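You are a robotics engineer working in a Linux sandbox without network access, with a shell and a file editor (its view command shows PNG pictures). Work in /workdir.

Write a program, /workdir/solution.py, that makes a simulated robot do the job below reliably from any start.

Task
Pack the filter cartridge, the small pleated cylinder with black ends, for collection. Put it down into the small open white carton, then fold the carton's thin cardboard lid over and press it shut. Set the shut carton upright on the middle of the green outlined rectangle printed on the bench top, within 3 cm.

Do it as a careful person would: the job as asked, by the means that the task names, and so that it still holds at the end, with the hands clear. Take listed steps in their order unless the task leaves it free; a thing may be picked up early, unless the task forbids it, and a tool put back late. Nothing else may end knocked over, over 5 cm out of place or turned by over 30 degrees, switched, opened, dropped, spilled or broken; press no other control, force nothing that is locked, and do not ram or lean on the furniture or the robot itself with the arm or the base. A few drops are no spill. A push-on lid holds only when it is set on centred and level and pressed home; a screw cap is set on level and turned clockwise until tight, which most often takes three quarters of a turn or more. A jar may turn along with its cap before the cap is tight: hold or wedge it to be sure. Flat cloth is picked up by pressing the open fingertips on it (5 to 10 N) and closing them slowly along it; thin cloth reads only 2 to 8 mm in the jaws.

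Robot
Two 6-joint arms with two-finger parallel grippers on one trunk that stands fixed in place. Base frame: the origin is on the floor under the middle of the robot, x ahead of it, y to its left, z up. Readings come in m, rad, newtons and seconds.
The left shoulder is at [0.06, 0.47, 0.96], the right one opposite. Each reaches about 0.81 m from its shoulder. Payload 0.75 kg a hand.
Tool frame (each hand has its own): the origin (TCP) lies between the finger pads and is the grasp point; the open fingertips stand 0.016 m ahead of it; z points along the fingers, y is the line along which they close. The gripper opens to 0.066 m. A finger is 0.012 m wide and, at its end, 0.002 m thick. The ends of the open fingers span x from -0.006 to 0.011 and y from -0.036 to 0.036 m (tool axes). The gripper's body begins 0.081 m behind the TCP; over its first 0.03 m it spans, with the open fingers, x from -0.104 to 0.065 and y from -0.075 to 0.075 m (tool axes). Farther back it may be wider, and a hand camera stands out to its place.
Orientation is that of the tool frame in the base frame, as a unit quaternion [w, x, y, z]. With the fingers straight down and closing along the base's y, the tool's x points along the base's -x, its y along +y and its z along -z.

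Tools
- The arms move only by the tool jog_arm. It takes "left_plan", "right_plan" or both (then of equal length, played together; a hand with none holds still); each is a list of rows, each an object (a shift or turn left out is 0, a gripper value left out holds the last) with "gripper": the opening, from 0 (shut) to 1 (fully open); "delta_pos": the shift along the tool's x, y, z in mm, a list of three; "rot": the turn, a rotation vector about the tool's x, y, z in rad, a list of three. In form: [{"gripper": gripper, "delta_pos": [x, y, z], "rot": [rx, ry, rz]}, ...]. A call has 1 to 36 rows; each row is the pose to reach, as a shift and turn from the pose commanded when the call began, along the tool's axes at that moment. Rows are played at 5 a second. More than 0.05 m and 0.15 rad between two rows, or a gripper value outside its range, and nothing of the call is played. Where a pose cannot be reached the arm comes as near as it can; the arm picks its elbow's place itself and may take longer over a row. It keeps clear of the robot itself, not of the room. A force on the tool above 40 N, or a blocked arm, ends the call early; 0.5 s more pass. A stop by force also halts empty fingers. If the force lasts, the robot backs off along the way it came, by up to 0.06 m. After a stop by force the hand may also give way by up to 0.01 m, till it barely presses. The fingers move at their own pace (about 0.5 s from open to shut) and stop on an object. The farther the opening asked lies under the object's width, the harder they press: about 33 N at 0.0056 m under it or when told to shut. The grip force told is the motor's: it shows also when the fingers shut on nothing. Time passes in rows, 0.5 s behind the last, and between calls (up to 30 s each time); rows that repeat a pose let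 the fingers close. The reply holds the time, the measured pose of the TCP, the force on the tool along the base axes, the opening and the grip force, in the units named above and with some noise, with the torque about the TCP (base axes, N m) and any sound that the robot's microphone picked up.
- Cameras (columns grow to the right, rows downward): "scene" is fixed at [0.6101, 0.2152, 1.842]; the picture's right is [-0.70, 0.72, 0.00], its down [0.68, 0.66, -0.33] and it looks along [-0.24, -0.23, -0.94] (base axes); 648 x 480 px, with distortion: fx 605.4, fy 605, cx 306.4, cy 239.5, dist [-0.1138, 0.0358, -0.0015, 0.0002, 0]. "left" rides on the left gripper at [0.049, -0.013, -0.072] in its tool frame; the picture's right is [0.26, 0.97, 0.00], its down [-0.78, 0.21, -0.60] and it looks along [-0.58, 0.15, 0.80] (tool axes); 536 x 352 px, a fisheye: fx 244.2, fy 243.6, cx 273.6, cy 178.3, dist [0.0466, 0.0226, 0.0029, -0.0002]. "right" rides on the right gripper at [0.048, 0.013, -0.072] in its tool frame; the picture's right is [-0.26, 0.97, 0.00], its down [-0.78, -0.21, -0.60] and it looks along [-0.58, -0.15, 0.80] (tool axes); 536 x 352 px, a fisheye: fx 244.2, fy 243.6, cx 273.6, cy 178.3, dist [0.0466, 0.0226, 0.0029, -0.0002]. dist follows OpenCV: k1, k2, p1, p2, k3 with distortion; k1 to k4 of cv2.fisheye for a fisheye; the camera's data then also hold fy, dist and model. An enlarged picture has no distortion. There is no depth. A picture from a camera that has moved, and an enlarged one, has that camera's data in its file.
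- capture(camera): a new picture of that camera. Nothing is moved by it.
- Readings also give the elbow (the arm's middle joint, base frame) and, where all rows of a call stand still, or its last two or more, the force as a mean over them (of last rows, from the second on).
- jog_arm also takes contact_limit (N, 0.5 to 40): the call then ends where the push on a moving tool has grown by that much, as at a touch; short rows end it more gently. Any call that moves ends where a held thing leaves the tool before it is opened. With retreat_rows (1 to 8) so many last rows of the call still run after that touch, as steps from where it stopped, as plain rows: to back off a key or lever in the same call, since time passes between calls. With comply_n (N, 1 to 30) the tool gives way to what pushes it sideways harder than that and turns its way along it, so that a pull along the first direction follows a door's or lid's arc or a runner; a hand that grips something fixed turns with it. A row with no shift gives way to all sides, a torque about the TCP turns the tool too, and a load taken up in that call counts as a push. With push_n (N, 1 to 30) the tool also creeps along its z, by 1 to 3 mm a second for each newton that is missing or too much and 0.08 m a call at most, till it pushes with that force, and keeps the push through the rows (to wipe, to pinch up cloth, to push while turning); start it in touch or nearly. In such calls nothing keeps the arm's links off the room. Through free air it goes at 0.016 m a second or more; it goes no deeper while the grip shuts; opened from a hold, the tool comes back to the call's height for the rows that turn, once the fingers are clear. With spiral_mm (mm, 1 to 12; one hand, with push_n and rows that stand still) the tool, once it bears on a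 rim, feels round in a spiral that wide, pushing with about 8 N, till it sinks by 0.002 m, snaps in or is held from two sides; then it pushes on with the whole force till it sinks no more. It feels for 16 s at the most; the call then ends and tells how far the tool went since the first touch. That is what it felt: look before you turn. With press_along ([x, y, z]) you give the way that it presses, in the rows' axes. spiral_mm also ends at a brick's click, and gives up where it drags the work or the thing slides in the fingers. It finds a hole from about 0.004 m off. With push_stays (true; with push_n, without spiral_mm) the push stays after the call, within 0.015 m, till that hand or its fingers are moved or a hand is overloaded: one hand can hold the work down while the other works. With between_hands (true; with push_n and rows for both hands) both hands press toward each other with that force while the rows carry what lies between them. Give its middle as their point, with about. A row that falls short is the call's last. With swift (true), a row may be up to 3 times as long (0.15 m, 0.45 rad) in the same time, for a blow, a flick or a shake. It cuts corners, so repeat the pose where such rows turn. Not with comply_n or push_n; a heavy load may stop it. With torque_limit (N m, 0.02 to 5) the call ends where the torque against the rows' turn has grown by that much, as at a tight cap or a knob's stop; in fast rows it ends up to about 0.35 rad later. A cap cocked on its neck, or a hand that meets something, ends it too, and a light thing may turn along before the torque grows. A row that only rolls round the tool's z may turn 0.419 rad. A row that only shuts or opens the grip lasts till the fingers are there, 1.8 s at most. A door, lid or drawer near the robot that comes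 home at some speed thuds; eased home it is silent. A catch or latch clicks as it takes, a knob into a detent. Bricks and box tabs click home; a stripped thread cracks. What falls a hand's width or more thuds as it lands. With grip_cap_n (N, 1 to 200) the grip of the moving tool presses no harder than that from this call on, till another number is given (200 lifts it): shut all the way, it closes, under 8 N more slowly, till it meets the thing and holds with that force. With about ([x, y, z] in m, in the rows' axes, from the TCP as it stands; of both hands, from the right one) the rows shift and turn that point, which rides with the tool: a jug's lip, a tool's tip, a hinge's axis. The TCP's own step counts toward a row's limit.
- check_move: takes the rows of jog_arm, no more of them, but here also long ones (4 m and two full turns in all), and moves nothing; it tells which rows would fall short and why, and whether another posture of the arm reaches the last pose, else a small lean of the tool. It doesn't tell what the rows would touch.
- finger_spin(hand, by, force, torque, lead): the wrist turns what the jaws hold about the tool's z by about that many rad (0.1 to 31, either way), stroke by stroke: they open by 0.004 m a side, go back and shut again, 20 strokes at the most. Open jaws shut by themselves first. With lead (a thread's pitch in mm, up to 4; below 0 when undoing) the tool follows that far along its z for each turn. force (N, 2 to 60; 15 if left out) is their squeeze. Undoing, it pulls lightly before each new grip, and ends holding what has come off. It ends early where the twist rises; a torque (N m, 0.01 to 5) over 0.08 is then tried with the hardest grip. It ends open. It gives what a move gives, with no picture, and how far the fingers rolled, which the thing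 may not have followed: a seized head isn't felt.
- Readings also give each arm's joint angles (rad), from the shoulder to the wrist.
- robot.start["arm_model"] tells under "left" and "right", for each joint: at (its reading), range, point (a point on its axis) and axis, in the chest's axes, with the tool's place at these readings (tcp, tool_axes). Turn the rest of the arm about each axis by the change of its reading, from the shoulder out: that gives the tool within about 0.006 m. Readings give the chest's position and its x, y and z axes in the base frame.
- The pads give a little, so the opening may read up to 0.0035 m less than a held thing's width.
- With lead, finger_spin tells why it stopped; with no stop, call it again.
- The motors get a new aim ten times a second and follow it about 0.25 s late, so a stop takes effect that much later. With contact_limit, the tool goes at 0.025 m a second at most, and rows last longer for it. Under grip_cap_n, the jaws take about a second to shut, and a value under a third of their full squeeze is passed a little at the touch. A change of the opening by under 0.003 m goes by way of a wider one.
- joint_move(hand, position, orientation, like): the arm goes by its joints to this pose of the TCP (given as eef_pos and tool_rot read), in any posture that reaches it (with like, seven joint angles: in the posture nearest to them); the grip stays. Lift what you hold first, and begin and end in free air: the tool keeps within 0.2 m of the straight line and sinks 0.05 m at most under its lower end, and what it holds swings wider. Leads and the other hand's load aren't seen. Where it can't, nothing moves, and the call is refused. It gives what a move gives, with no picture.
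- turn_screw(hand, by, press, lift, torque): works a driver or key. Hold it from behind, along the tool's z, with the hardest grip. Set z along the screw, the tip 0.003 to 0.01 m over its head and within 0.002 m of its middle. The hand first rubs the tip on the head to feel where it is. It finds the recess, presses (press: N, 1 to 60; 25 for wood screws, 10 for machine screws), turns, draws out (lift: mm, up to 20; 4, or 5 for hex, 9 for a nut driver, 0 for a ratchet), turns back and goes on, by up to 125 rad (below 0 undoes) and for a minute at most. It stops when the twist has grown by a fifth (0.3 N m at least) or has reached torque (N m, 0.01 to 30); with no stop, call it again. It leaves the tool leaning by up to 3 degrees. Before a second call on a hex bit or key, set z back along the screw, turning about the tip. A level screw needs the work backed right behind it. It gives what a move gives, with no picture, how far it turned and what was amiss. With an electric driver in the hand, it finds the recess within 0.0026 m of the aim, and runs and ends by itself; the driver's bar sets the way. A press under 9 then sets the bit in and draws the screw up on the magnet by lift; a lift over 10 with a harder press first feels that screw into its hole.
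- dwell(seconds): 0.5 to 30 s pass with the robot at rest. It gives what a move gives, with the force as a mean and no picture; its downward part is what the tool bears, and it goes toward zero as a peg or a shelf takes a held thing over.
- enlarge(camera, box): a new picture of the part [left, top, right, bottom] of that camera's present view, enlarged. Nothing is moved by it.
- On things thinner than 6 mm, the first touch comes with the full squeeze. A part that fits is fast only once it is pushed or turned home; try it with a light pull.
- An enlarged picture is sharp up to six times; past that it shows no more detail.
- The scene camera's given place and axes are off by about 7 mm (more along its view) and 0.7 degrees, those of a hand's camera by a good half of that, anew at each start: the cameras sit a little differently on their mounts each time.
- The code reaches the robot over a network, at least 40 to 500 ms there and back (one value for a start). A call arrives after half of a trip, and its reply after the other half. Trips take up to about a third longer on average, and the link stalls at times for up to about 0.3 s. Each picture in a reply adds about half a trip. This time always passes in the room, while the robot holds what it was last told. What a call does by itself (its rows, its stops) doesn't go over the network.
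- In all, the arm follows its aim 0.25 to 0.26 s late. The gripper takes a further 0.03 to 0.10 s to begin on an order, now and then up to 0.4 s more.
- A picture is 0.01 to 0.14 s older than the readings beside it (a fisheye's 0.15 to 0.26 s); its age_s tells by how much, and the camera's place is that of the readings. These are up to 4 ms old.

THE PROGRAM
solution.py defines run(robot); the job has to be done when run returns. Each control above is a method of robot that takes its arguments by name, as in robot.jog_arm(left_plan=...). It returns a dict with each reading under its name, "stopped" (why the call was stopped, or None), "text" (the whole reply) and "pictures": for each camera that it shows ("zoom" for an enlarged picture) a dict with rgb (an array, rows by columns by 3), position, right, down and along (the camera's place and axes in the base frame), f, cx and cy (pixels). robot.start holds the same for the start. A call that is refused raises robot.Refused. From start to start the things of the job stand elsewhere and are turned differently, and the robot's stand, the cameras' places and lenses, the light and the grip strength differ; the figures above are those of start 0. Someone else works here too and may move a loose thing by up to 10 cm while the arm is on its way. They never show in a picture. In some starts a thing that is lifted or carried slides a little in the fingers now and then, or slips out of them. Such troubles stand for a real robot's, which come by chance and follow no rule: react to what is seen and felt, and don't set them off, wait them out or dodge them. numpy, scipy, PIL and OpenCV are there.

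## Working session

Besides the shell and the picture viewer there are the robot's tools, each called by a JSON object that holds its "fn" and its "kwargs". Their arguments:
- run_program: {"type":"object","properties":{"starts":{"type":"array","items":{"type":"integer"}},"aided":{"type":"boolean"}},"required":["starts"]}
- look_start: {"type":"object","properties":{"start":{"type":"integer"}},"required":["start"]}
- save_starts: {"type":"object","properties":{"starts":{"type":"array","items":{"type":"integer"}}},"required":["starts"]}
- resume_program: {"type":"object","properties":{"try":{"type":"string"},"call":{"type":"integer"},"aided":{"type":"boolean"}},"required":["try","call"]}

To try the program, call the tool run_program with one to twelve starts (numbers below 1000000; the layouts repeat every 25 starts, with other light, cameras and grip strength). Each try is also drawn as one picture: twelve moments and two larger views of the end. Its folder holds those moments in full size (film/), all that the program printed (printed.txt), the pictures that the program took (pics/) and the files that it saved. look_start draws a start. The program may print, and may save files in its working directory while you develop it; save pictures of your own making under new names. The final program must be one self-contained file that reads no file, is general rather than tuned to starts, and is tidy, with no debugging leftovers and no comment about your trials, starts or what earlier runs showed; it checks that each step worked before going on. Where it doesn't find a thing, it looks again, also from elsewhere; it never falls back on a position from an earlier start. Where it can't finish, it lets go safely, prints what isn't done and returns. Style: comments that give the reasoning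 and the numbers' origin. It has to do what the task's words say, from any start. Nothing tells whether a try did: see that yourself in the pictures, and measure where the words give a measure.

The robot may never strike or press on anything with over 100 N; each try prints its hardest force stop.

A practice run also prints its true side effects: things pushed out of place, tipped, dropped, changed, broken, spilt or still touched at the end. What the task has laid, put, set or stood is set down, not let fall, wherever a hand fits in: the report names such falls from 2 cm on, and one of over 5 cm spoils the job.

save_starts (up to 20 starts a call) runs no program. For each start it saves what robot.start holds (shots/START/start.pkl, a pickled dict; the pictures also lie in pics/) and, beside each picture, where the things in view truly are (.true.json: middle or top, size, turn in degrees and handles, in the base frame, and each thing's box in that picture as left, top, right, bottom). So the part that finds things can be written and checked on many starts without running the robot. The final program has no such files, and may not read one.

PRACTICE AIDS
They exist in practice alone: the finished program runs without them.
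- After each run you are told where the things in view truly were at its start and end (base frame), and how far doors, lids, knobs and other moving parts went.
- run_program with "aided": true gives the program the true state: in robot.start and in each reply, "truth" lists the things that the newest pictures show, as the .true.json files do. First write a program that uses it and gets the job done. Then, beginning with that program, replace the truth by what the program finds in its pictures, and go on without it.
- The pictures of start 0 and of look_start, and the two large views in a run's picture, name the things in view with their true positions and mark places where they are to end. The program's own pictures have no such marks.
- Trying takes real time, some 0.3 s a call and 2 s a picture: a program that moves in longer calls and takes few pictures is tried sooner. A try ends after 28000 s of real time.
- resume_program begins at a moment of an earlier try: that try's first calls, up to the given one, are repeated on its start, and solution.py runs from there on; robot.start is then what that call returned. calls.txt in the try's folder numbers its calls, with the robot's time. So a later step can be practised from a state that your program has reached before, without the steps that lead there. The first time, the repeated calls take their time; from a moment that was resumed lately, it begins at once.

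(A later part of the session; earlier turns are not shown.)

```bash
cd /workdir/dev; wc -l p*.py; cat p6_task.py
```

```text
  277 p1_base.py
  308 p2_vision.py
  294 p3_scene.py
  199 p4_arm.py
  268 p5_plan.py
  430 p6_task.py
   26 p8_drop.py
   23 p8_lay.py
   15 p8_lid.py
   81 p9_debug.py
 1921 total
# --------------------------------------------------------------------- the job
ROUNDS = 24                     # a plain run takes four or five


class Job:
    def __init__(self, robot):
        self.robot = robot
        self.arms = {hand: Arm(robot, hand) for hand in HANDS}
        self.mark = self.bench = self.carton = self.cartridge = None
        self.expected = {"carton": None, "cartridge": None}     # where to look first
        self.likely_lid = LID_OPEN
        self.packed = self.shut = self.delivered = False
        self.correction = np.eye(4)             # of the scene camera's given place
        self.tried, self.unsuited = [], []      # holds used and carton poses given up so far
        self.failed = []                        # holds used since the last step that worked
        self.missed = []                        # where a hand found nothing
        self.bold = False                       # set when there was no plan of the gentlest kind

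    # ---- looking
    def views(self, scene):
        """The scene camera's view and then, for what that does not show, the hands' from above."""
        yield scene
        places = [("left", (0.38, 0.3)), ("left", (0.42, 0.08)), ("right", (0.42, -0.08)), ("right", (0.42, -0.28))]
        if self.carton is not None:
            behind = self.carton.pose[:2, 3] + 0.05 * unit(self.carton.pose[:2, 3] - scene.whole.eye[:2])
            places.insert(0, ("left" if behind[1] > 0 else "right", behind))
        for hand, place in places:
            arm = self.arms[hand]
            arm.overlook(np.array(place))
            if self.carton is not None and np.linalg.norm(self.carton.pose[:2, 3] - place) < 0.1:
                with suppress(Retry):
                    arm.aim_at(self.carton, 0.03)
            yield arm.view()
            arm.park()

    def park(self):
        for arm in self.arms.values():
            arm.park()

    def take_bearings(self):
        """Find the rectangle.  The scene camera may be 0.03 off, more than the arms' reach can
        spare; as the print cannot move, a hand's look at it tells that error."""
        scene, arm = View(self.robot, "scene"), self.arms["right"]
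        for view in self.views(scene):
            seen = find_mark(view.whole)
            if seen is not None:
                mark = Mark(carton_at(seen[:2, 3], bearing(seen[:3, 0])))
                self.park()
                with suppress(Retry):
                    arm.overlook(seen[:2, 3])
                    arm.aim_at(mark, 0.06)
                self.mark = shifted(mark.pose, -arm.shift * [1, 1, 0])
                if view is scene:
                    self.correction = pose(np.eye(3), (self.mark - seen)[:3, 3])
                self.park()
                return

    def survey(self):
        """With the hands out of the way, find the things afresh.  Tells whether all was found."""
        self.park()
        if self.mark is None:
            self.take_bearings()
        if self.mark is None:
            print("The rectangle is not to be seen.")
            return False
        scene = View(self.robot, "scene", self.correction)
        self.carton = self.cartridge = None
        for view in self.views(scene):
            doubt = partial(self.doubt, self.missed if view is scene else [])
            if self.carton is None:
                self.note_carton(find_carton(view, self.expected["carton"], self.likely_lid, doubt))
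            if self.carton is not None:
                self.note_cartridge(view, doubt)
            if self.cartridge is not None:
                break
        else:
            print(f"The {'carton' if self.carton is None else 'cartridge'} is not to be seen.")
            self.missed = []
            return False
        self.park()
        self.bench = Bench(scene.whole, self.mark, [self.carton, self.cartridge])
        self.expected = {"carton": self.carton.pose, "cartridge": self.cartridge.pose}
        self.likely_lid = self.carton.lid
        self.delivered = self.shut and self.off_centre() < 0.02
        return True

    def doubt(self, missed, T):
        """Nothing stands beyond the bench's edge, and a find counts for less each time a hand has missed it."""
        beyond = from_edge(T[:3, 3], self.mark) < -0.03
        return beyond + 0.08 * sum(gap(T, other)[0] < 0.015 for other in missed)

    def note_carton(self, carton):
        before = self.expected["carton"]
        if carton is not None and carton.lid <= 30 and before is not None:
            # From above, a nearly shut carton looks the same either way round.
            flip = np.pi * (carton.pose[:3, 0] @ before[:3, 0] < 0)
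            carton = Carton(carton.pose @ pose(rot_z(flip), 0), 0 if self.shut else carton.lid)
        self.shut = self.shut and (carton is None or carton.lid == 0)
        self.carton = carton

    def note_cartridge(self, view, doubt):
        carton = self.carton
        if self.packed and carton.lid < 75:         # the lid hides what was seen to be in there
            self.cartridge = Cartridge(standing_at(carton.pose[:2, 3], BENCH_Z + FLOOR))
            return
        places = [lambda: find_cartridge(view, carton, self.expected["cartridge"], doubt),
                  lambda: find_inside(view, carton)]
        for find in places[::-1] if self.packed else places:
            self.cartridge = find()
            if self.cartridge is not None:
                self.packed = carton.contains(self.cartridge.pose[:3, 3])
                return

    def off_centre(self):
        return np.linalg.norm(self.carton.pose[:2, 3] - self.mark[:2, 3])

    # ---- handling
    def usable(self, holds, own, others):
        """A hold that comes up again has failed before, so it costs more each time."""
        holds = usable(holds, self.bench, own, others)
        for hold in holds:
            hold.cost += 0.7 * sum(map(hold.resembles, self.tried))
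        return holds

    def plan(self, thing, holds, goals, costs, other, into=False):
        """Things travel just off the bench, where a slip does no harm, unless there is no such way."""
        # Where a hand has just failed twice, something else has to change first.
        holds = [hold for hold in holds if self.bold or sum(map(hold.adjoins, self.failed)) < 2]
        low = LOW if thing is self.carton or thing.standing else 2 * LOW
        plan = plan_carry(self.bench, thing, holds, goals, costs, other, low, into)
        if plan is None and self.bold:
            plan = plan_carry(self.bench, thing, holds, goals, costs, other, HIGH, into)
        return plan

    def take(self, hold, thing):
        """Aim, go in and grip.  Gives the arm and its pose in the thing's frame."""
        arm = self.arms[hold.hand]
        self.tried.append(hold)
        self.failed.append(hold)
        arm.come_to(hold.look)
        self.missed.append(thing.pose)
        arm.aim_at(thing, 0.03)
        self.missed = []
        if hold.opening < MAX_OPENING:
            arm.grip(hold.opening)
        # Half of the play that the fingers have on each side of the thing.
        tolerance = min((hold.opening - hold.width) / 4, 0.004)
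        for span in (0.018, 0.01, 0.01):
            arm.go(hold.near)
            arm.settle(tolerance)
            arm.aim_at(thing, span)
            error = apply(inverse(hold.near), arm.pose[:3, 3])
            if abs(error[1]) < tolerance and np.linalg.norm(error) < 0.006:
                break
        arm.hold = hold
        arm.go(hold.pose, step=0.006)
        if gap(arm.pose, hold.pose)[0] > 0.011:
            raise Retry(f"the fingers met something on the way to the {thing.name}")
        arm.grip(0, 15 if hold.width == 2 * BOX_Y else 25)      # gently on the hollow carton
        if not arm.holding():
            raise Retry(f"the fingers did not close on the {thing.name}")
        arm.trail = [arm.aim]
        return arm, inverse(thing.pose) @ arm.pose

    def set_down(self, arm, grip, route, goal):
        """Carry along the route and lower a little past the bench, which the soft arm gives."""
        arm.go(*route @ grip)
        arm.settle(0.004)
        arm.go(shifted(goal @ grip, -0.004 * UP), step=0.005)
        arm.trail = []

    def move(self, thing, plan):
        """Carry out a plan, if there is one."""
        if plan is None:
            return False
        hold, route, goal = plan
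        print(f"Moving the {thing.name} with the {hold.hand} hand.")
        arm, grip = self.take(hold, thing)
        self.expected[thing.name] = goal
        self.set_down(arm, grip, route, goal)
        return True

    # ---- step 1: bring carton and cartridge within easy reach
    def carton_places(self):
        """Poses for the carton: clear of the bench's things, of the rectangle's middle and of where it is."""
        spots = self.bench.spots(0.078)
        spots = spots[np.linalg.norm(spots - self.mark[:3, 3], axis=1) > 0.08]
        poses = np.array([carton_at(spot, yaw) for spot in spots for yaw in YAWS])
        avoided = [self.carton.pose] + ([] if self.bold else self.unsuited)
        return poses[np.min([self.remoteness(poses, T) for T in avoided], axis=0) > 0.5]

    @staticmethod
    def remoteness(poses, T):
        """Distance and turn in one figure: 1 for each 0.1 m and for each radian."""
        turn = np.arccos(np.clip(poses[:, :3, 1] @ T[:3, 1], -1, 1))
        return np.linalg.norm(poses[:, :3, 3] - T[:3, 3], axis=1) / 0.1 + turn

    def move_carton(self, poses, costs, stages=None):
        """To the cheapest pose in reach; failing that, to one of the stages on the way there."""
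        carton, loose = self.carton, None if self.packed else self.cartridge
        if not np.isfinite(costs).any():
            return False
        # Only for want of any other hold may the inner finger nudge the packed cartridge aside.
        own = np.vstack([carton.points, self.cartridge.points]) if self.packed and not self.bold else carton.points
        holds = self.usable([hold for hand in HANDS for hold in carton_holds(hand, carton)], own,
                            NO_POINTS if loose is None else loose.points)
        choices = [(poses, costs + 0.08 * self.remoteness(poses, carton.pose))]
        if stages is not None:
            best = poses[costs.argmin()]
            left_over = self.remoteness(stages, best)
            nearer = left_over < self.remoteness(carton.pose[None], best) - 0.4
            choices.append((stages, np.where(nearer, left_over, np.inf)))
        for goals, costs in choices:
            if loose is not None:
                costs = np.where(np.linalg.norm(goals[:, :2, 3] - loose.pose[:2, 3], axis=1) > 0.1, costs, np.inf)
            fair = np.isfinite(costs)
            if self.move(carton, self.plan(carton, holds, goals[fair], costs[fair], loose)):
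                self.unsuited.append(carton.pose)
                return True
        return False

    def cartridge_holds(self, others):
        holds = [hold for hand in HANDS for hold in cartridge_holds(hand, self.cartridge)]
        return self.usable(holds, NO_POINTS, others)

    def cartridge_places(self, apart):
        """Spots for the cartridge at least this far from the carton."""
        spots = self.bench.spots(0.06)
        return spots[np.linalg.norm(spots - self.carton.pose[:3, 3], axis=1) > apart]

    def handiness(self, spots, hand):
        """As a cost: an arm works best 0.4 m from its shoulder, and the left has more bench to itself."""
        return (8 * np.abs(np.linalg.norm(spots - SHOULDER[hand], axis=1) - 0.4) + 2 * (hand == "right")
                + 2 * np.linalg.norm(spots - self.cartridge.pose[:3, 3], axis=1))

    def move_cartridge(self):
        """Stand it on a handier spot; if it lies awkwardly, first turn it where it lies."""
        cartridge, holds = self.cartridge, self.cartridge_holds(self.carton.points)
        spots = self.cartridge_places(0.15)
        if cartridge.standing:
            spots = spots[np.linalg.norm(spots - cartridge.pose[:3, 3], axis=1) > 0.06]
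        goals = standing_on(spots)
        plan = self.plan(cartridge, holds, goals, self.handiness(goals[:, :3, 3], "left"), self.carton)
        for hand in HANDS:
            if plan is None and not cartridge.standing and len(spots):
                goals = np.array([lying_at(spot, bearing(SHOULDER[hand] - spot) + turn)
                                  for spot in spots for turn in rad([-60, 60])])
                costs = self.handiness(goals[:, :3, 3], hand)
                better = (costs < costs.min() + 1) & (self.remoteness(goals, cartridge.pose) > 0.5)
                plan = self.plan(cartridge, holds, goals[better], costs[better], self.carton)
        if plan is not None:
            self.unsuited = []
        return self.move(cartridge, plan)

    # ---- step 2: pack
    def pack(self):
        """Put the cartridge in, or make the one move that this needs first."""
        bench, carton, cartridge = self.bench, self.carton, self.cartridge
        if not cartridge.standing and self.move_cartridge():
            return True
        plan, poses = None, self.carton_places()
        packing, folding = np.full(len(poses), np.inf), fold_costs(bench, poses, carton.lid)
        if cartridge.standing:
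            goals = np.array([carton.pose @ pose(rot_z(yaw), (FLOOR + CART_HALF) * UP) for yaw in YAWS])
            plan = self.plan(cartridge, self.cartridge_holds(carton.points), goals, 0, carton, into=True)
            # Once the carton has been moved twice, moving it again is unlikely to help.
            weary = len(self.unsuited) >= 2
            if plan is not None and (weary or all(map(self.plan_fold, self.carton_give_or_take()))):
                return self.insert(*plan)
            if weary and self.move_cartridge():
                return True
            packing = pack_costs(poses, carton.lid, cartridge, self.cartridge_holds(NO_POINTS))
        # The carton is best moved while empty, to where it can be both filled and shut.
        if self.move_carton(poses, packing + folding):
            return True
        if plan is not None:
            return self.insert(*plan)
        return (self.move_carton(poses, packing + np.minimum(folding, 3), poses)
                or self.move_cartridge() or self.move_carton(poses, folding, poses))

    def insert(self, hold, route, goal):
        print(f"Putting the cartridge in with the {hold.hand} hand.")
        arm, grip = self.take(hold, self.cartridge)
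        hold.opening, hold.up = RELEASE, 0.06
        arm.go(*route @ grip)
        for span in (0.024, 0.01):
            arm.settle()
            view = arm.view()
            held = self.in_hand(arm, view, grip)
            view.ignore([Cartridge(arm.pose @ held).points])
            try:
                arm.aim_at(self.carton, span, view)
            except Retry:
                self.set_aside(arm, grip)
                raise
            # Centre the cartridge as it now sits in the fingers, and find how low it hangs.
            end = goal @ grip
            sits = Cartridge(end @ held)
            end = shifted(end, [*(goal - sits.pose)[:2, 3], BENCH_Z + FLOOR - sits.points[:, 2].min()])
            arm.go(shifted(end, (BOX_H - FLOOR + 0.012) * UP), step=0.008)
        arm.go(shifted(end, -0.002 * UP), step=0.006)
        if arm.pose[2, 3] > end[2, 3] + 0.012:
            raise Retry("the cartridge did not go down into the carton")
        arm.trail, self.packed, self.unsuited = [], True, []
        # Fingers that bear on both end walls would lift the carton, so they feel for
        # the walls and come out halfway between these and the cartridge.
        arm.grip(RELEASE + 0.005, 10)
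        hold.opening = (arm.opening + hold.width) / 2
        arm.let_go()
        arm.grip(RELEASE + 0.012)
        if arm.opening < RELEASE + 0.009:
            arm.go(end, step=0.006)
            arm.hold, hold.opening = hold, hold.width + 0.001
            raise Retry("the carton came up with the fingers")
        return True

    def set_aside(self, arm, grip):
        """The carton may now be 0.1 m off in any direction: stand the cartridge beyond that."""
        goals = standing_on(self.cartridge_places(0.2))
        tools = goals @ grip
        costs = strain(arm.hand, tools) + 0.1 * np.abs(joints_for(arm.hand, tools) - arm.aim).sum(axis=1)
        for i in np.argsort(costs)[:np.isfinite(costs).sum()]:
            if hand_room(self.bench, NO_POINTS, tools[[i]], MAX_OPENING) > MARGIN:
                above = shifted(goals[i], 2 * LOW * UP)
                arm.rise()
                arm.come_to(above @ grip)
                self.expected["cartridge"] = goals[i]
                self.set_down(arm, grip, above[None], goals[i])
                return

    @staticmethod
    def in_hand(arm, view, grip):
        """The cartridge's pose in the tool frame: it may have slid since it was gripped."""
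        guess = Cartridge(arm.pose @ inverse(grip))
        picture = view.close_up(guess.points, 0.015)
        swings = [angle * arm.pose[:3, 1] for angle in rad([-24, -12, 0, 12, 24])]
        guesses = search(picture, cartridge_outline, guess.pose, (0.009, 0.009, 0.012), swings, step=0.0015)
        score, found = best_fit(picture, cartridge_outline, guesses, 0.005, rad(8), guess.pose)
        return inverse(arm.pose) @ (found if score > 0.35 else guess.pose)

    # ---- step 3: shut
    def carton_give_or_take(self):
        """The carton as the next look may find it: a few millimetres off."""
        return [Carton(shifted(self.carton.pose, shift), self.carton.lid) for shift in ring(0.003, 0, 4)]

    def plan_fold(self, carton):
        """The right hand's clamp and the left hand's path, if the carton's place suits both."""
        for clamp in self.usable(clamps("right", carton.pose)[:1], carton.points, NO_POINTS):
            cost, path = plan_fold(self.bench, carton, clamp)
            if cost < (9 if self.bold else 1.8) and self.off_centre() > 0.05:
                return clamp, path
        return None

    def close(self):
        """Shut the lid, or first move the carton to where that can be done."""
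        plan = self.plan_fold(self.carton)
        if plan is None:
            poses = self.carton_places()
            return self.move_carton(poses, fold_costs(self.bench, poses, self.carton.lid), poses)
        print("Folding the lid over.")
        (hold, path), left = plan, self.arms["left"]
        right, grip = self.take(hold, self.carton)
        left.come_to(drawn_in("left", path[0]))
        left.aim_at(self.carton, 0.036)
        left.grip(0)
        left.go(path[1])
        left.settle()
        left.clicked, self.likely_lid = False, 0
        left.go(*path[2:], step=0.008)
        # The arm gives about 2 mm for each newton, so these depths press with some 6 and 14 N.
        for depth in (0.012, 0.028):
            left.go(shifted(path[-1], -depth * UP), step=0.004)
            left.go(shifted(path[-1], 0.035 * UP), step=0.01)
            flat = self.lid_seen_by(right) == 0
            if flat and left.clicked:
                break
        if not flat:
            raise Retry("the lid is not down")
        self.shut, self.carton = True, Carton(self.carton.pose, 0)
        left.park()
        plan = self.plan(self.carton, [hold], self.on_mark(), 0, None)
        if plan is not None:
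            print("Setting the carton on the rectangle.")
            self.expected["carton"] = plan[2]
            self.set_down(right, grip, *plan[1:])
        return True

    def lid_seen_by(self, arm):
        """How far the folded lid stands ajar.  The clamping hand's camera faces the carton's end,
        where even a small gap shows."""
        picture = arm.view().close_up(self.carton.points, 0.01)
        body = carton_outline(None)
        guesses = search(picture, body, self.carton.pose, (0.006,) * 3, [0 * UP], count=3, step=0.001)
        leeway = (0.003, rad(2))
        seen = best_fit(picture, body, guesses, *leeway)[1]
        return fit_lid(picture, [seen], range(0, 46, 5), None, leeway).lid

    # ---- step 4: deliver
    def on_mark(self):
        return np.array([carton_at(self.mark[:2, 3], yaw) for yaw in YAWS])

    def deliver(self):
        return self.move_carton(self.on_mark(), np.zeros(len(YAWS)), self.carton_places())

    def still_to_do(self):
        steps = (("the cartridge is not in the carton", self.packed), ("the lid is not shut", self.shut),
                 ("the carton is not on the middle of the rectangle", self.delivered))
        return [words for words, done in steps if not done]


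def run(robot):
    job, idle = Job(robot), 0       # idle: rounds in a row that found nothing to do
    for _ in range(ROUNDS):
        try:
            seen = job.survey()
            if seen and job.delivered:
                print(f"Done: the shut carton stands {1000 * job.off_centre():.0f} mm from the rectangle's middle.")
                return
            step = job.deliver if job.shut else job.close if job.packed else job.pack
            idle = 0 if seen and step() else idle + 1
            job.bold = seen and idle > 0
            job.failed = []
        except Retry as trouble:
            print(f"Looking again: {trouble}.")
        if idle == 3:
            break
    for arm in job.arms.values():
        with suppress(Retry):
            arm.park()
    print("Not finished: " + "; ".join(job.still_to_do()) + ".")
```

```bash
cd /workdir/dev; cat p4_arm.py; cat p1_base.py; ls ../runs/025_start24 ../runs/025_start24/film; grep -n "" ../runs/025_start24/calls.txt | sed -n 75,110p | cut -c1-220
```

```text
# -------------------------------------------------------------------- the arms
class Arm:
    """One arm, steered in the frame of the scene camera's findings.

    The true tool pose is the one read, turned by twist about the TCP and moved by
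    shift; both are renewed whenever the hand's camera sees a known thing."""

    # A joint comes to rest SAG below its command and FRICTION short of it (rad),
    # as measured on free moves.  The commands allow for both.
    SAG = np.array([0, 20, 4, 0, 6, 0]) / 1000
    FRICTION = np.array([3.5, 17, 10, 5, 4, 5]) / 1000

    def __init__(self, robot, hand):
        self.robot, self.hand = robot, hand
        self.twist, self.shift = np.eye(3), np.zeros(3)
        self.lens, self.lens_match = np.eye(4), 0.0     # where the camera truly sits on the hand
        self.sag, self.way = self.SAG, np.zeros(6)      # way: each joint's last direction
        self.hold = None                                # set while the fingers are at a thing
        self.trail = []                                 # the way it has come with a load
        self.clicked = self.parked = self.low = self.aimed = False
        self.note(robot.start)
        self.aim, self.command = self.q, self.reading

    def note(self, reply):
        angles = np.array(reply[f"{self.hand}_joint angles"])[[0, 1, 3, 4, 5, 6]] * MIRROR[self.hand]
        self.reading = pose(forward(self.hand, angles)[:3, :3], reply[f"{self.hand}_eef_pos"])
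        self.q, self.opening = joints_for(self.hand, self.reading), reply[f"{self.hand}_opening"]
        self.clicked |= any(line.startswith("heard") and "click" in line for line in reply["text"].splitlines())
        if reply["stopped"]:
            self.aim, self.way = self.q, np.zeros(6)
            self.command = forward(self.hand, self.compensated())
            raise Retry(f"the {self.hand} arm was stopped: {reply['stopped']}")

    def to_world(self, T):
        return pose(self.twist @ T[:3, :3], T[:3, 3] + self.shift)

    def from_world(self, T):
        return pose(self.twist.T @ T[:3, :3], T[:3, 3] - self.shift)

    @property
    def pose(self):
        return self.to_world(self.reading)

    @property
    def goal(self):
        return self.to_world(forward(self.hand, self.aim))

    def compensated(self):
        return self.aim - self.sag + self.FRICTION * self.way

    def play(self, commands, gripper=None, **options):
        """Send tool poses as rows, filled in to keep within a row's and a call's limits."""
        commands = between([self.command, *commands], 0.04, 0.13)
        for first in range(0, len(commands), 36):
            part = commands[first:first + 36]
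            rows = [{"delta_pos": (1000 * step[:3, 3]).tolist(), "rot": vector_of(step[:3, :3]).tolist()}
                    for step in inverse(self.command) @ part]
            if gripper is not None:
                rows[0]["gripper"] = gripper
            reply = self.robot.jog_arm(**{f"{self.hand}_plan": rows}, **options)
            self.command = part[-1]
            self.note(reply)

    def follow(self, angles):
        commands = []
        for q in angles:
            self.way, self.aim = np.clip(self.way + (q - self.aim) / 0.002, -1, 1), q
            commands.append(forward(self.hand, self.compensated()))
        if self.trail:
            self.trail.extend(angles)
        self.play(commands)

    def go(self, *poses, step=0.015):
        """Through these poses in straight lines, by this step every 0.2 s."""
        angles = joints_for(self.hand, between([forward(self.hand, self.aim), *map(self.from_world, poses)],
                                               step, 0.1))
        if np.abs(np.diff([self.aim, *angles], axis=0)).max() > 1.5:
            raise Retry(f"the {self.hand} wrist would have to flip on the way")
        self.follow(angles)

    def settle(self, tolerance=0.002):
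        """In free air: work off what is left between aim and reading."""
        for _ in range(3):
            if gap(self.pose, self.goal)[0] < tolerance:
                return
            error, before = self.aim - self.q, self.compensated()
            off = np.abs(error) > np.array([1.2, 1.5, 2, 5, 4, 8]) / 1000
            short = off & (error * self.way > 0)
            # A joint that fell short is asked for more; one that overshot is eased back.
            self.sag = self.sag - 0.6 * error * short
            self.way = np.where(off, np.sign(error) * np.where(short, 1, 0.8), self.way)
            self.play([forward(self.hand, before + part * (self.compensated() - before)) for part in (0.5, 0.8, 1)])

    def grip(self, opening, force=25):
        self.play([self.command] * 2, gripper=min(1.0, opening / MAX_OPENING), grip_cap_n=force)

    def swing(self, q):
        """A long move by the joints, high above the bench."""
        before = self.aim, self.way, self.sag
        self.aim, self.way, self.sag = q, np.sign(q - self.q), self.SAG
        angles = self.compensated()
        T = forward(self.hand, angles)
        x, y, z, w = Rotation.from_matrix(T[:3, :3]).as_quat()
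        try:
            reply = self.robot.joint_move(hand=self.hand, position=T[:3, 3].tolist(), orientation=[w, x, y, z],
                                          like=np.insert(angles * MIRROR[self.hand], 2, 0).tolist())
        except self.robot.Refused as refusal:
            self.aim, self.way, self.sag = before
            raise Retry(f"the {self.hand} arm cannot swing there: {refusal}") from refusal
        self.command = T
        self.note(reply)

    def come_to(self, T):
        """From the parking place to a pose over the bench, by way of one well above it."""
        q = joints_for(self.hand, self.from_world(T))
        self.parked = False
        self.swing(raised(q))
        self.low = True
        self.follow(np.linspace(raised(q), q, 7)[1:])

    def overlook(self, place):
        """Bring the camera over a place on the bench, with the fingertips 0.17 above all that stands there."""
        axes = tool_axes(bearing(place[:2] - SHOULDER[self.hand][:2]), rad(5))
        self.park()
        self.come_to(drawn_in(self.hand, pose(axes, [*place[:2], BENCH_Z] - axes @ [-0.05, 0, 0.2])))

    def rise(self):
        if self.low:
            self.follow(np.linspace(self.aim, raised(self.aim), 7)[1:])
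            self.low = False

    def holding(self):
        """Whether the jaws stand at the thing's width, less what the pads give."""
        return max(self.hold.width - 0.0055, 0.0008) < self.opening < self.hold.width + 0.0025

    def let_go(self):
        """Open and back out.  A load that is still aloft first goes back to where it came from."""
        trail, self.trail = np.array(self.trail), []
        if len(trail):
            self.note(self.robot.dwell(seconds=1.0))
            if self.holding():
                self.follow(trail[np.abs(trail - self.q).sum(axis=1).argmin()::-1])
        self.grip(self.hold.opening)
        hold, self.hold = self.hold, None
        self.go(hold.clear_of(self.goal), step=0.008)

    def park(self):
        """Wait, empty and open, straight ahead of the shoulder and out of the view."""
        if self.hold is not None:
            self.let_go()
        self.rise()
        if not self.parked:
            self.swing(joints_for(self.hand, pose(tool_axes(0, 0), SHOULDER[self.hand] + [0.24, 0, 0.2])))
            self.parked, self.aimed, self.twist, self.shift = True, False, np.eye(3), np.zeros(3)
        if self.opening < MAX_OPENING - 0.002:
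            self.grip(MAX_OPENING)

    def convex_parts(self):
        """What the fingers hide from the camera.  Their backs are bevelled, so they look thinner than they are."""
        seen = np.minimum(FINGER, [1, 1, 1, 0.021])
        return [apply(self.pose, finger_corners(side, self.opening, sections))
                for side in (-1, 1) for sections in (seen[2:], seen[1:3])]

    def view(self):
        """A picture from the hand's camera, once the arm is at rest."""
        self.note(self.robot.dwell(seconds=0.5))
        if self.lens_match < 0.6 and self.opening > MAX_OPENING - 0.002:
            self.find_lens()
        return View(self.robot, self.hand, self.pose @ self.lens @ inverse(self.reading)).ignore(self.convex_parts())

    def find_lens(self):
        """The camera sits some millimetres off its given place; the fingertips tell how."""
        picture = View(self.robot, self.hand).whole
        guesses = search(picture, fingers_outline, self.reading, (0.013,) * 3, [0 * UP], count=6, step=0.0012)
        score, fingers = best_fit(picture, fingers_outline, guesses, 0.003, rad(0.3))
        if score > max(self.lens_match, 0.48):
            self.lens, self.lens_match = inverse(fingers) @ self.reading, score

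    def aim_at(self, thing, span, view=None):
        """Find a thing within span of its place with the hand's camera, and so the hand itself."""
        picture = (view or self.view()).close_up(thing.points, span)
        turns = turns_about_z(thing.turns if span > 0.015 else [0])
        # The bench's height is known, but until a first look has shown the hand's tilt, that
        # moves the thing up or down by up to a tenth of its level distance.  Later looks are
        # from close by, where the thing tells little about the tilt, so the first one holds.
        level = np.linalg.norm((thing.pose[:3, 3] - picture.eye)[:2])
        height, tilt = (0.01, 1) if self.aimed else (0.01 + 0.1 * level, 3)
        leeway = ((span / 2, span / 2, height / 2), rad([tilt, tilt, 3 if span > 0.015 else 2]))
        guesses = search(picture, thing.outline, thing.pose, (span, span, height), turns, 16, min(span / 10, 0.003))
        score, found = best_fit(picture, thing.outline, guesses, *leeway, thing.pose)
        true = thing.pose @ inverse(found) @ self.pose
        distance, angle = gap(true, self.reading)
        # The readings are off by 0.03 m and 6 degrees at most; beyond that the thing has moved.
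        if score < thing.least_match or distance > max(span, 0.04) or angle > rad(9):
            raise Retry(f"the {self.hand} hand does not find the {thing.name} where it was")
        self.twist, self.shift = true[:3, :3] @ self.reading[:3, :3].T, true[:3, 3] - self.reading[:3, 3]
        self.aimed = True


"""Pack the filter cartridge, shut the carton and set it on the green rectangle.

The program works in rounds.  Each round parks the hands, finds carton and
cartridge in the scene camera and does the next step that is still missing, so a
thing that was moved or has slipped is simply met again in the next round:

  1. draw the open carton, by one wall, to a spot that both arms can reach;
  2. stand the cartridge in it;
  3. clamp the carton with the right hand (its crease is stiffer than its hold
     on the bench), fold the lid over and press it shut with the left;
  4. set it down on the middle of the rectangle.

The scene camera is off by a centimetre or two and the arm readings by some
degrees, so every grasp is aimed with the hand's own camera.  Lengths are in
metres; poses are 4x4 matrices in the base frame.
"""
from contextlib import suppress
from functools import lru_cache, partial

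import cv2
import numpy as np
from scipy.spatial.transform import Rotation

# ------------------------------------------------------------------ the things
# Sizes were measured on the parts themselves.
BENCH_Z = 0.93
MARK_SIZE, MARK_LINE = (0.213, 0.164), 0.004    # the rectangle's outer size and its line's width
WORK_X, WORK_Y = (0.2, 0.68), (-0.44, 0.44)     # the stretch that the arms can reach
# Carton frame: origin under its middle, x along it, y toward the hinge.
BOX_X, BOX_Y, BOX_H = 0.045, 0.030, 0.061       # half length, half width, height
WALL, FLOOR = 0.0022, 0.004
LID_LEN, TAB_AT, TAB_DEEP = 0.060, 0.0575, 0.0105
LID_OPEN = 130                                  # degrees: where the crease holds the open lid
# Cartridge frame: origin in the middle of its body, z toward the spigot.
CART_R, CART_HALF, CAP = 0.018, 0.0225, 0.004
SPIGOT_R, SPIGOT_H = 0.007, 0.006

# ------------------------------------------------------------------- the robot
HANDS = ("left", "right")
MAX_OPENING = 0.066
TIP = 0.016                                     # fingertips ahead of the TCP
CAMERA = (0.049, 0, -0.072)                     # in the tool frame, midway between the two hands' places
# Link vectors, from robot.start["arm_model"]; the left arm mirrors the right.
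SHOULDER = {"left": np.array([0.06, 0.47, 0.96]), "right": np.array([0.06, -0.47, 0.96])}
MIRROR = {"left": np.array([-1.0, 1, 1, -1, 1, -1]), "right": np.ones(6)}
UPPER_ARM, FOREARM, WRIST_TO_TCP = np.array([0.05955, 0.0, 0.3]), 0.3, 0.1998
MAX_SPAN = 0.585                                # shoulder to wrist; 0.02 is left for aiming
JOINT_LOW = np.array([-3.054, -1.815, 0.035, -3.054, -1.833, -3.054])
JOINT_HIGH = np.array([3.054, 1.222, 3.107, 3.054, 2.199, 3.054])

UP = np.array([0.0, 0.0, 1.0])
rad = np.radians


class Retry(Exception):
    """A step did not work out; the next round looks again and goes on from there."""


# -------------------------------------------------------------------- geometry
def rot_x(a):
    c, s = np.cos(a), np.sin(a)
    return np.array([[1, 0, 0], [0, c, -s], [0, s, c]])


def rot_y(a):
    c, s = np.cos(a), np.sin(a)
    return np.array([[c, 0, s], [0, 1, 0], [-s, 0, c]])


def rot_z(a):
    c, s = np.cos(a), np.sin(a)
    return np.array([[c, -s, 0], [s, c, 0], [0, 0, 1]])


def rot_of(vector):
    return cv2.Rodrigues(np.asarray(vector, float))[0]


def vector_of(rotation):
    return Rotation.from_matrix(rotation).as_rotvec()


def pose(rotation, position):
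    T = np.eye(4)
    T[:3, :3], T[:3, 3] = rotation, position
    return T


def inverse(T):
    return pose(T[:3, :3].T, -T[:3, :3].T @ T[:3, 3])


def apply(T, points):
    return np.asarray(points) @ T[:3, :3].T + T[:3, 3]


def shifted(T, shift):
    return pose(T[:3, :3], T[:3, 3] + shift)


def blend(A, B, share):
    turn = share * vector_of(A[:3, :3].T @ B[:3, :3])
    return pose(A[:3, :3] @ rot_of(turn), A[:3, 3] + share * (B[:3, 3] - A[:3, 3]))


def between(poses, step, turn):
    """A chain of poses filled in with steps of at most this shift and turn, less the first."""
    chain = []
    for A, B in zip(poses[:-1], poses[1:]):
        distance, angle = gap(A, B)
        count = max(1, int(np.ceil(max(distance / step, angle / turn))))
        chain += [blend(A, B, (i + 1) / count) for i in range(count)]
    return np.array(chain)


def gap(A, B):
    """Distance and angle between two poses."""
    cosine = (np.trace(A[:3, :3].T @ B[:3, :3]) - 1) / 2
    return np.linalg.norm(A[:3, 3] - B[:3, 3]), np.arccos(np.clip(cosine, -1, 1))


def wrap(angle):
    return (angle + np.pi) % (2 * np.pi) - np.pi


def bearing(vector):
    return np.arctan2(vector[1], vector[0])


def unit(vector):
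    return vector / (np.linalg.norm(vector, axis=-1, keepdims=True) + 1e-12)


def lean(T):
    """Angle between a thing's own z and the vertical."""
    return np.arccos(np.clip(T[2, 2], -1, 1))


def carton_at(xy, yaw):
    return pose(rot_z(yaw), [xy[0], xy[1], BENCH_Z])


def standing_at(xy, floor=BENCH_Z):
    return pose(np.eye(3), [xy[0], xy[1], floor + CART_HALF])


def lying_at(xy, spigot_bearing, floor=BENCH_Z):
    return pose(rot_z(spigot_bearing) @ rot_y(np.pi / 2), [xy[0], xy[1], floor + CART_R])


def tool_axes(heading, tilt):
    """Fingers down, then tilted to point toward heading; the camera trails behind."""
    return rot_z(heading) @ rot_y(np.pi - tilt)


def tips_at(axes, point):
    """The tool pose that has the middle of the fingertips at this point."""
    return pose(axes, np.asarray(point) - TIP * axes[:, 2])


def ring(radius, z, count=16):
    angles = np.linspace(0, 2 * np.pi, count, endpoint=False)
    return np.c_[radius * np.cos(angles), radius * np.sin(angles), np.full(count, z)]


def box_points(low, high, spacing=1.0):
    """A lattice that fills a box; with the default spacing, just its corners."""
    axes = [np.linspace(a, b, int(np.ceil((b - a) / spacing)) + 1) for a, b in zip(low, high)]
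    return np.stack(np.meshgrid(*axes), -1).reshape(-1, 3)


def box_distance(points, low, high):
    return np.maximum(low - points, points - high).max(axis=-1)


# ---------------------------------------------------------------------- shapes
def lid_frame(lid):
    """The lid, open by so many degrees: origin on the hinge, -y to the free edge, z outward."""
    return pose(rot_x(-rad(lid)), [0, BOX_Y + 0.0005, BOX_H + 0.001])


def carton_boxes(lid):
    """Floor, walls, lid and tab as (pose in the carton frame, half sizes)."""
    level, w, h = np.eye(3), WALL / 2, BOX_H / 2
    boxes = [(pose(level, [0, 0, FLOOR / 2]), (BOX_X, BOX_Y, FLOOR / 2))]
    for side in (-1, 1):
        boxes.append((pose(level, [side * (BOX_X - w), 0, h]), (w, BOX_Y, h)))
        boxes.append((pose(level, [0, side * (BOX_Y - w), h]), (BOX_X, w, h)))
    if lid is not None:
        hinge = lid_frame(lid)
        boxes.append((hinge @ pose(level, [0, -LID_LEN / 2, 0]), (BOX_X, LID_LEN / 2, 0.001)))
        boxes.append((hinge @ pose(level, [0, -TAB_AT, -TAB_DEEP / 2]), (0.036, 0.0007, TAB_DEEP / 2)))
    return [(frame, np.array(half)) for frame, half in boxes]


# A finger is a wedge.  Its cross-sections in the tool frame: z, x from, x to, thickness.
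FINGER = np.array([(-0.081, -0.02, 0.022, 0.042), (-0.056, -0.029, 0.031, 0.035),
                   (-0.039, -0.024, 0.028, 0.027), (-0.004, -0.009, 0.014, 0.011),
                   (TIP, -0.002, 0.009, 0.003)])
# The rest of the hand, as boxes in the tool frame: finger rail, wrist, the bracket
# that stands out along -x and the hand camera on its stalk along +x.
HAND_BOXES = np.array([[(-0.025, -0.075, -0.111), (0.025, 0.075, -0.081)],
                       [(-0.035, -0.035, -0.22), (0.035, 0.035, -0.111)],
                       [(-0.104, -0.028, -0.14), (-0.035, 0.028, -0.085)],
                       [(0.03, -0.026, -0.1), (0.067, 0.026, -0.068)]])
BODY_POINTS = np.vstack([box_points(low, high, 0.03) for low, high in HAND_BOXES])


def finger_corners(side, opening, sections=FINGER):
    return np.array([[x, side * (opening / 2 + y), z]
                     for z, x0, x1, thick in sections for x in (x0, x1) for y in (0, thick)])


def hand_points(opening):
    return np.vstack([BODY_POINTS, finger_corners(-1, opening), finger_corners(1, opening)])


def distance_to_hand(points, opening):
    """How far points, given in the tool frame, are from the hand; below 0 inside it."""
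    x, y, z = np.moveaxis(points, -1, 0)
    x0, x1, thick = (np.interp(z, FINGER[:, 0], column) for column in FINGER.T[1:])
    y = np.abs(y) - opening / 2
    fingers = np.max([x0 - x, x - x1, -y, y - thick, z - TIP, FINGER[0, 0] - z], axis=0)
    return np.min([fingers] + [box_distance(points, *box) for box in HAND_BOXES], axis=0)


# ------------------------------------------------------------------ kinematics
def forward(hand, q):
    waist = rot_z(q[0])
    forearm = waist @ rot_y(q[1] + q[2])
    axes = forearm @ rot_z(q[3]) @ rot_y(q[4]) @ rot_z(q[5])
    return pose(axes, SHOULDER[hand] + waist @ rot_y(q[1]) @ UPPER_ARM
                + FOREARM * forearm[:, 2] + WRIST_TO_TCP * axes[:, 2])


def wrist_of(hand, T):
    return T[..., :3, 3] - WRIST_TO_TCP * T[..., :3, 2] - SHOULDER[hand]


def joints_for(hand, T):
    """Joint angles for one pose or many, elbow up; beyond its reach the arm is stretched."""
    x, y, z = np.moveaxis(wrist_of(hand, T), -1, 0)
    upper, crook = np.linalg.norm(UPPER_ARM), np.arctan2(UPPER_ARM[0], UPPER_ARM[2])
    span = np.clip(np.sqrt(x * x + y * y + z * z), 0.1, upper + FOREARM - 0.002)
    waist = np.arctan2(y, x)
    rise = np.arctan2(np.hypot(x, y), z) - np.arccos((upper ** 2 + span ** 2 - FOREARM ** 2) / (2 * upper * span))
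    bend = np.arccos((span ** 2 - upper ** 2 - FOREARM ** 2) / (2 * upper * FOREARM))
    back = Rotation.from_euler("ZY", np.stack([waist, rise + bend], -1).reshape(-1, 2)).inv().as_matrix()
    rest = back.reshape(T[..., :3, :3].shape) @ T[..., :3, :3]
    return np.stack([waist, rise - crook, bend + crook, np.arctan2(rest[..., 1, 2], rest[..., 0, 2]),
                     np.arccos(np.clip(rest[..., 2, 2], -1, 1)),
                     np.arctan2(rest[..., 2, 1], -rest[..., 2, 0])], -1)


def strain(hand, T):
    """0 for poses that suit the arm, more near its limits, infinite beyond them.

    The limits: a nearly straight arm, a nearly straight wrist and the joints' ends."""
    q = joints_for(hand, T)
    room = np.stack([(MAX_SPAN - np.linalg.norm(wrist_of(hand, T), axis=-1)) / 0.04,
                     (q[..., 4] - 0.22) / 0.25,
                     (np.minimum(q - JOINT_LOW, JOINT_HIGH - q).min(axis=-1) - 0.1) / 0.3])
    return np.where(room.min(axis=0) < 0, np.inf, np.sum(np.maximum(1 - room, 0) ** 2, axis=0))


def drawn_in(hand, T):
    """The pose, moved level toward the shoulder as far as it takes to be in easy reach."""
    wrist = wrist_of(hand, T)
    excess = np.hypot(*wrist[:2]) - np.sqrt(max((MAX_SPAN - 0.005) ** 2 - wrist[2] ** 2, 0.01))
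    return shifted(T, -max(excess, 0) * unit(wrist * [1, 1, 0]))


def raised(q):
    """The arm swung up about its shoulder, which lifts the hand by some 0.12 m."""
    return q - [0, 0.22, 0, 0, 0, 0]


../runs/025_start24:
calls.txt
dbg.pkl
film
film.png
log.txt
pics
printed.txt
rec.pkl
solution.py

../runs/025_start24/film:
00_0s.png
01_16s.png
02_32s.png
03_59s.png
04_75s.png
05_96s.png
06_113s.png
07_128s.png
08_159s.png
09_194s.png
10_229s.png
11_257s.png
75:75 128.3 s jog_arm
76:76 129.6 s dwell
77:77 129.9 s capture
78:78 130.3 s enlarge
79:79 132.6 s jog_arm
80:80 134.9 s jog_arm
81:81 141.5 s jog_arm
82:82 142.7 s dwell
83:83 143.0 s capture
84:84 143.4 s enlarge
85:85 144.0 s enlarge
86:86 145.6 s jog_arm
87:87 146.8 s dwell
88:88 147.1 s capture
89:89 147.6 s enlarge
90:90 148.2 s enlarge
91:91 149.6 s jog_arm
92:92 152.8 s jog_arm
93:93 159.0 s jog_arm
94:94 160.9 s jog_arm
95:95 163.8 s jog_arm
96:96 169.8 s jog_arm
97:97 172.6 s jog_arm
98:98 174.6 s jog_arm
99:99 177.0 s jog_arm
100:100 179.0 s jog_arm
101:101 181.7 s joint_move
102:102 183.0 s jog_arm
103:103 183.3 s capture
104:104 183.8 s enlarge
105:105 185.2 s enlarge
106:106 187.5 s joint_move
107:107 189.4 s jog_arm
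108:108 190.8 s dwell
109:109 191.0 s capture
110:110 191.5 s enlarge
```

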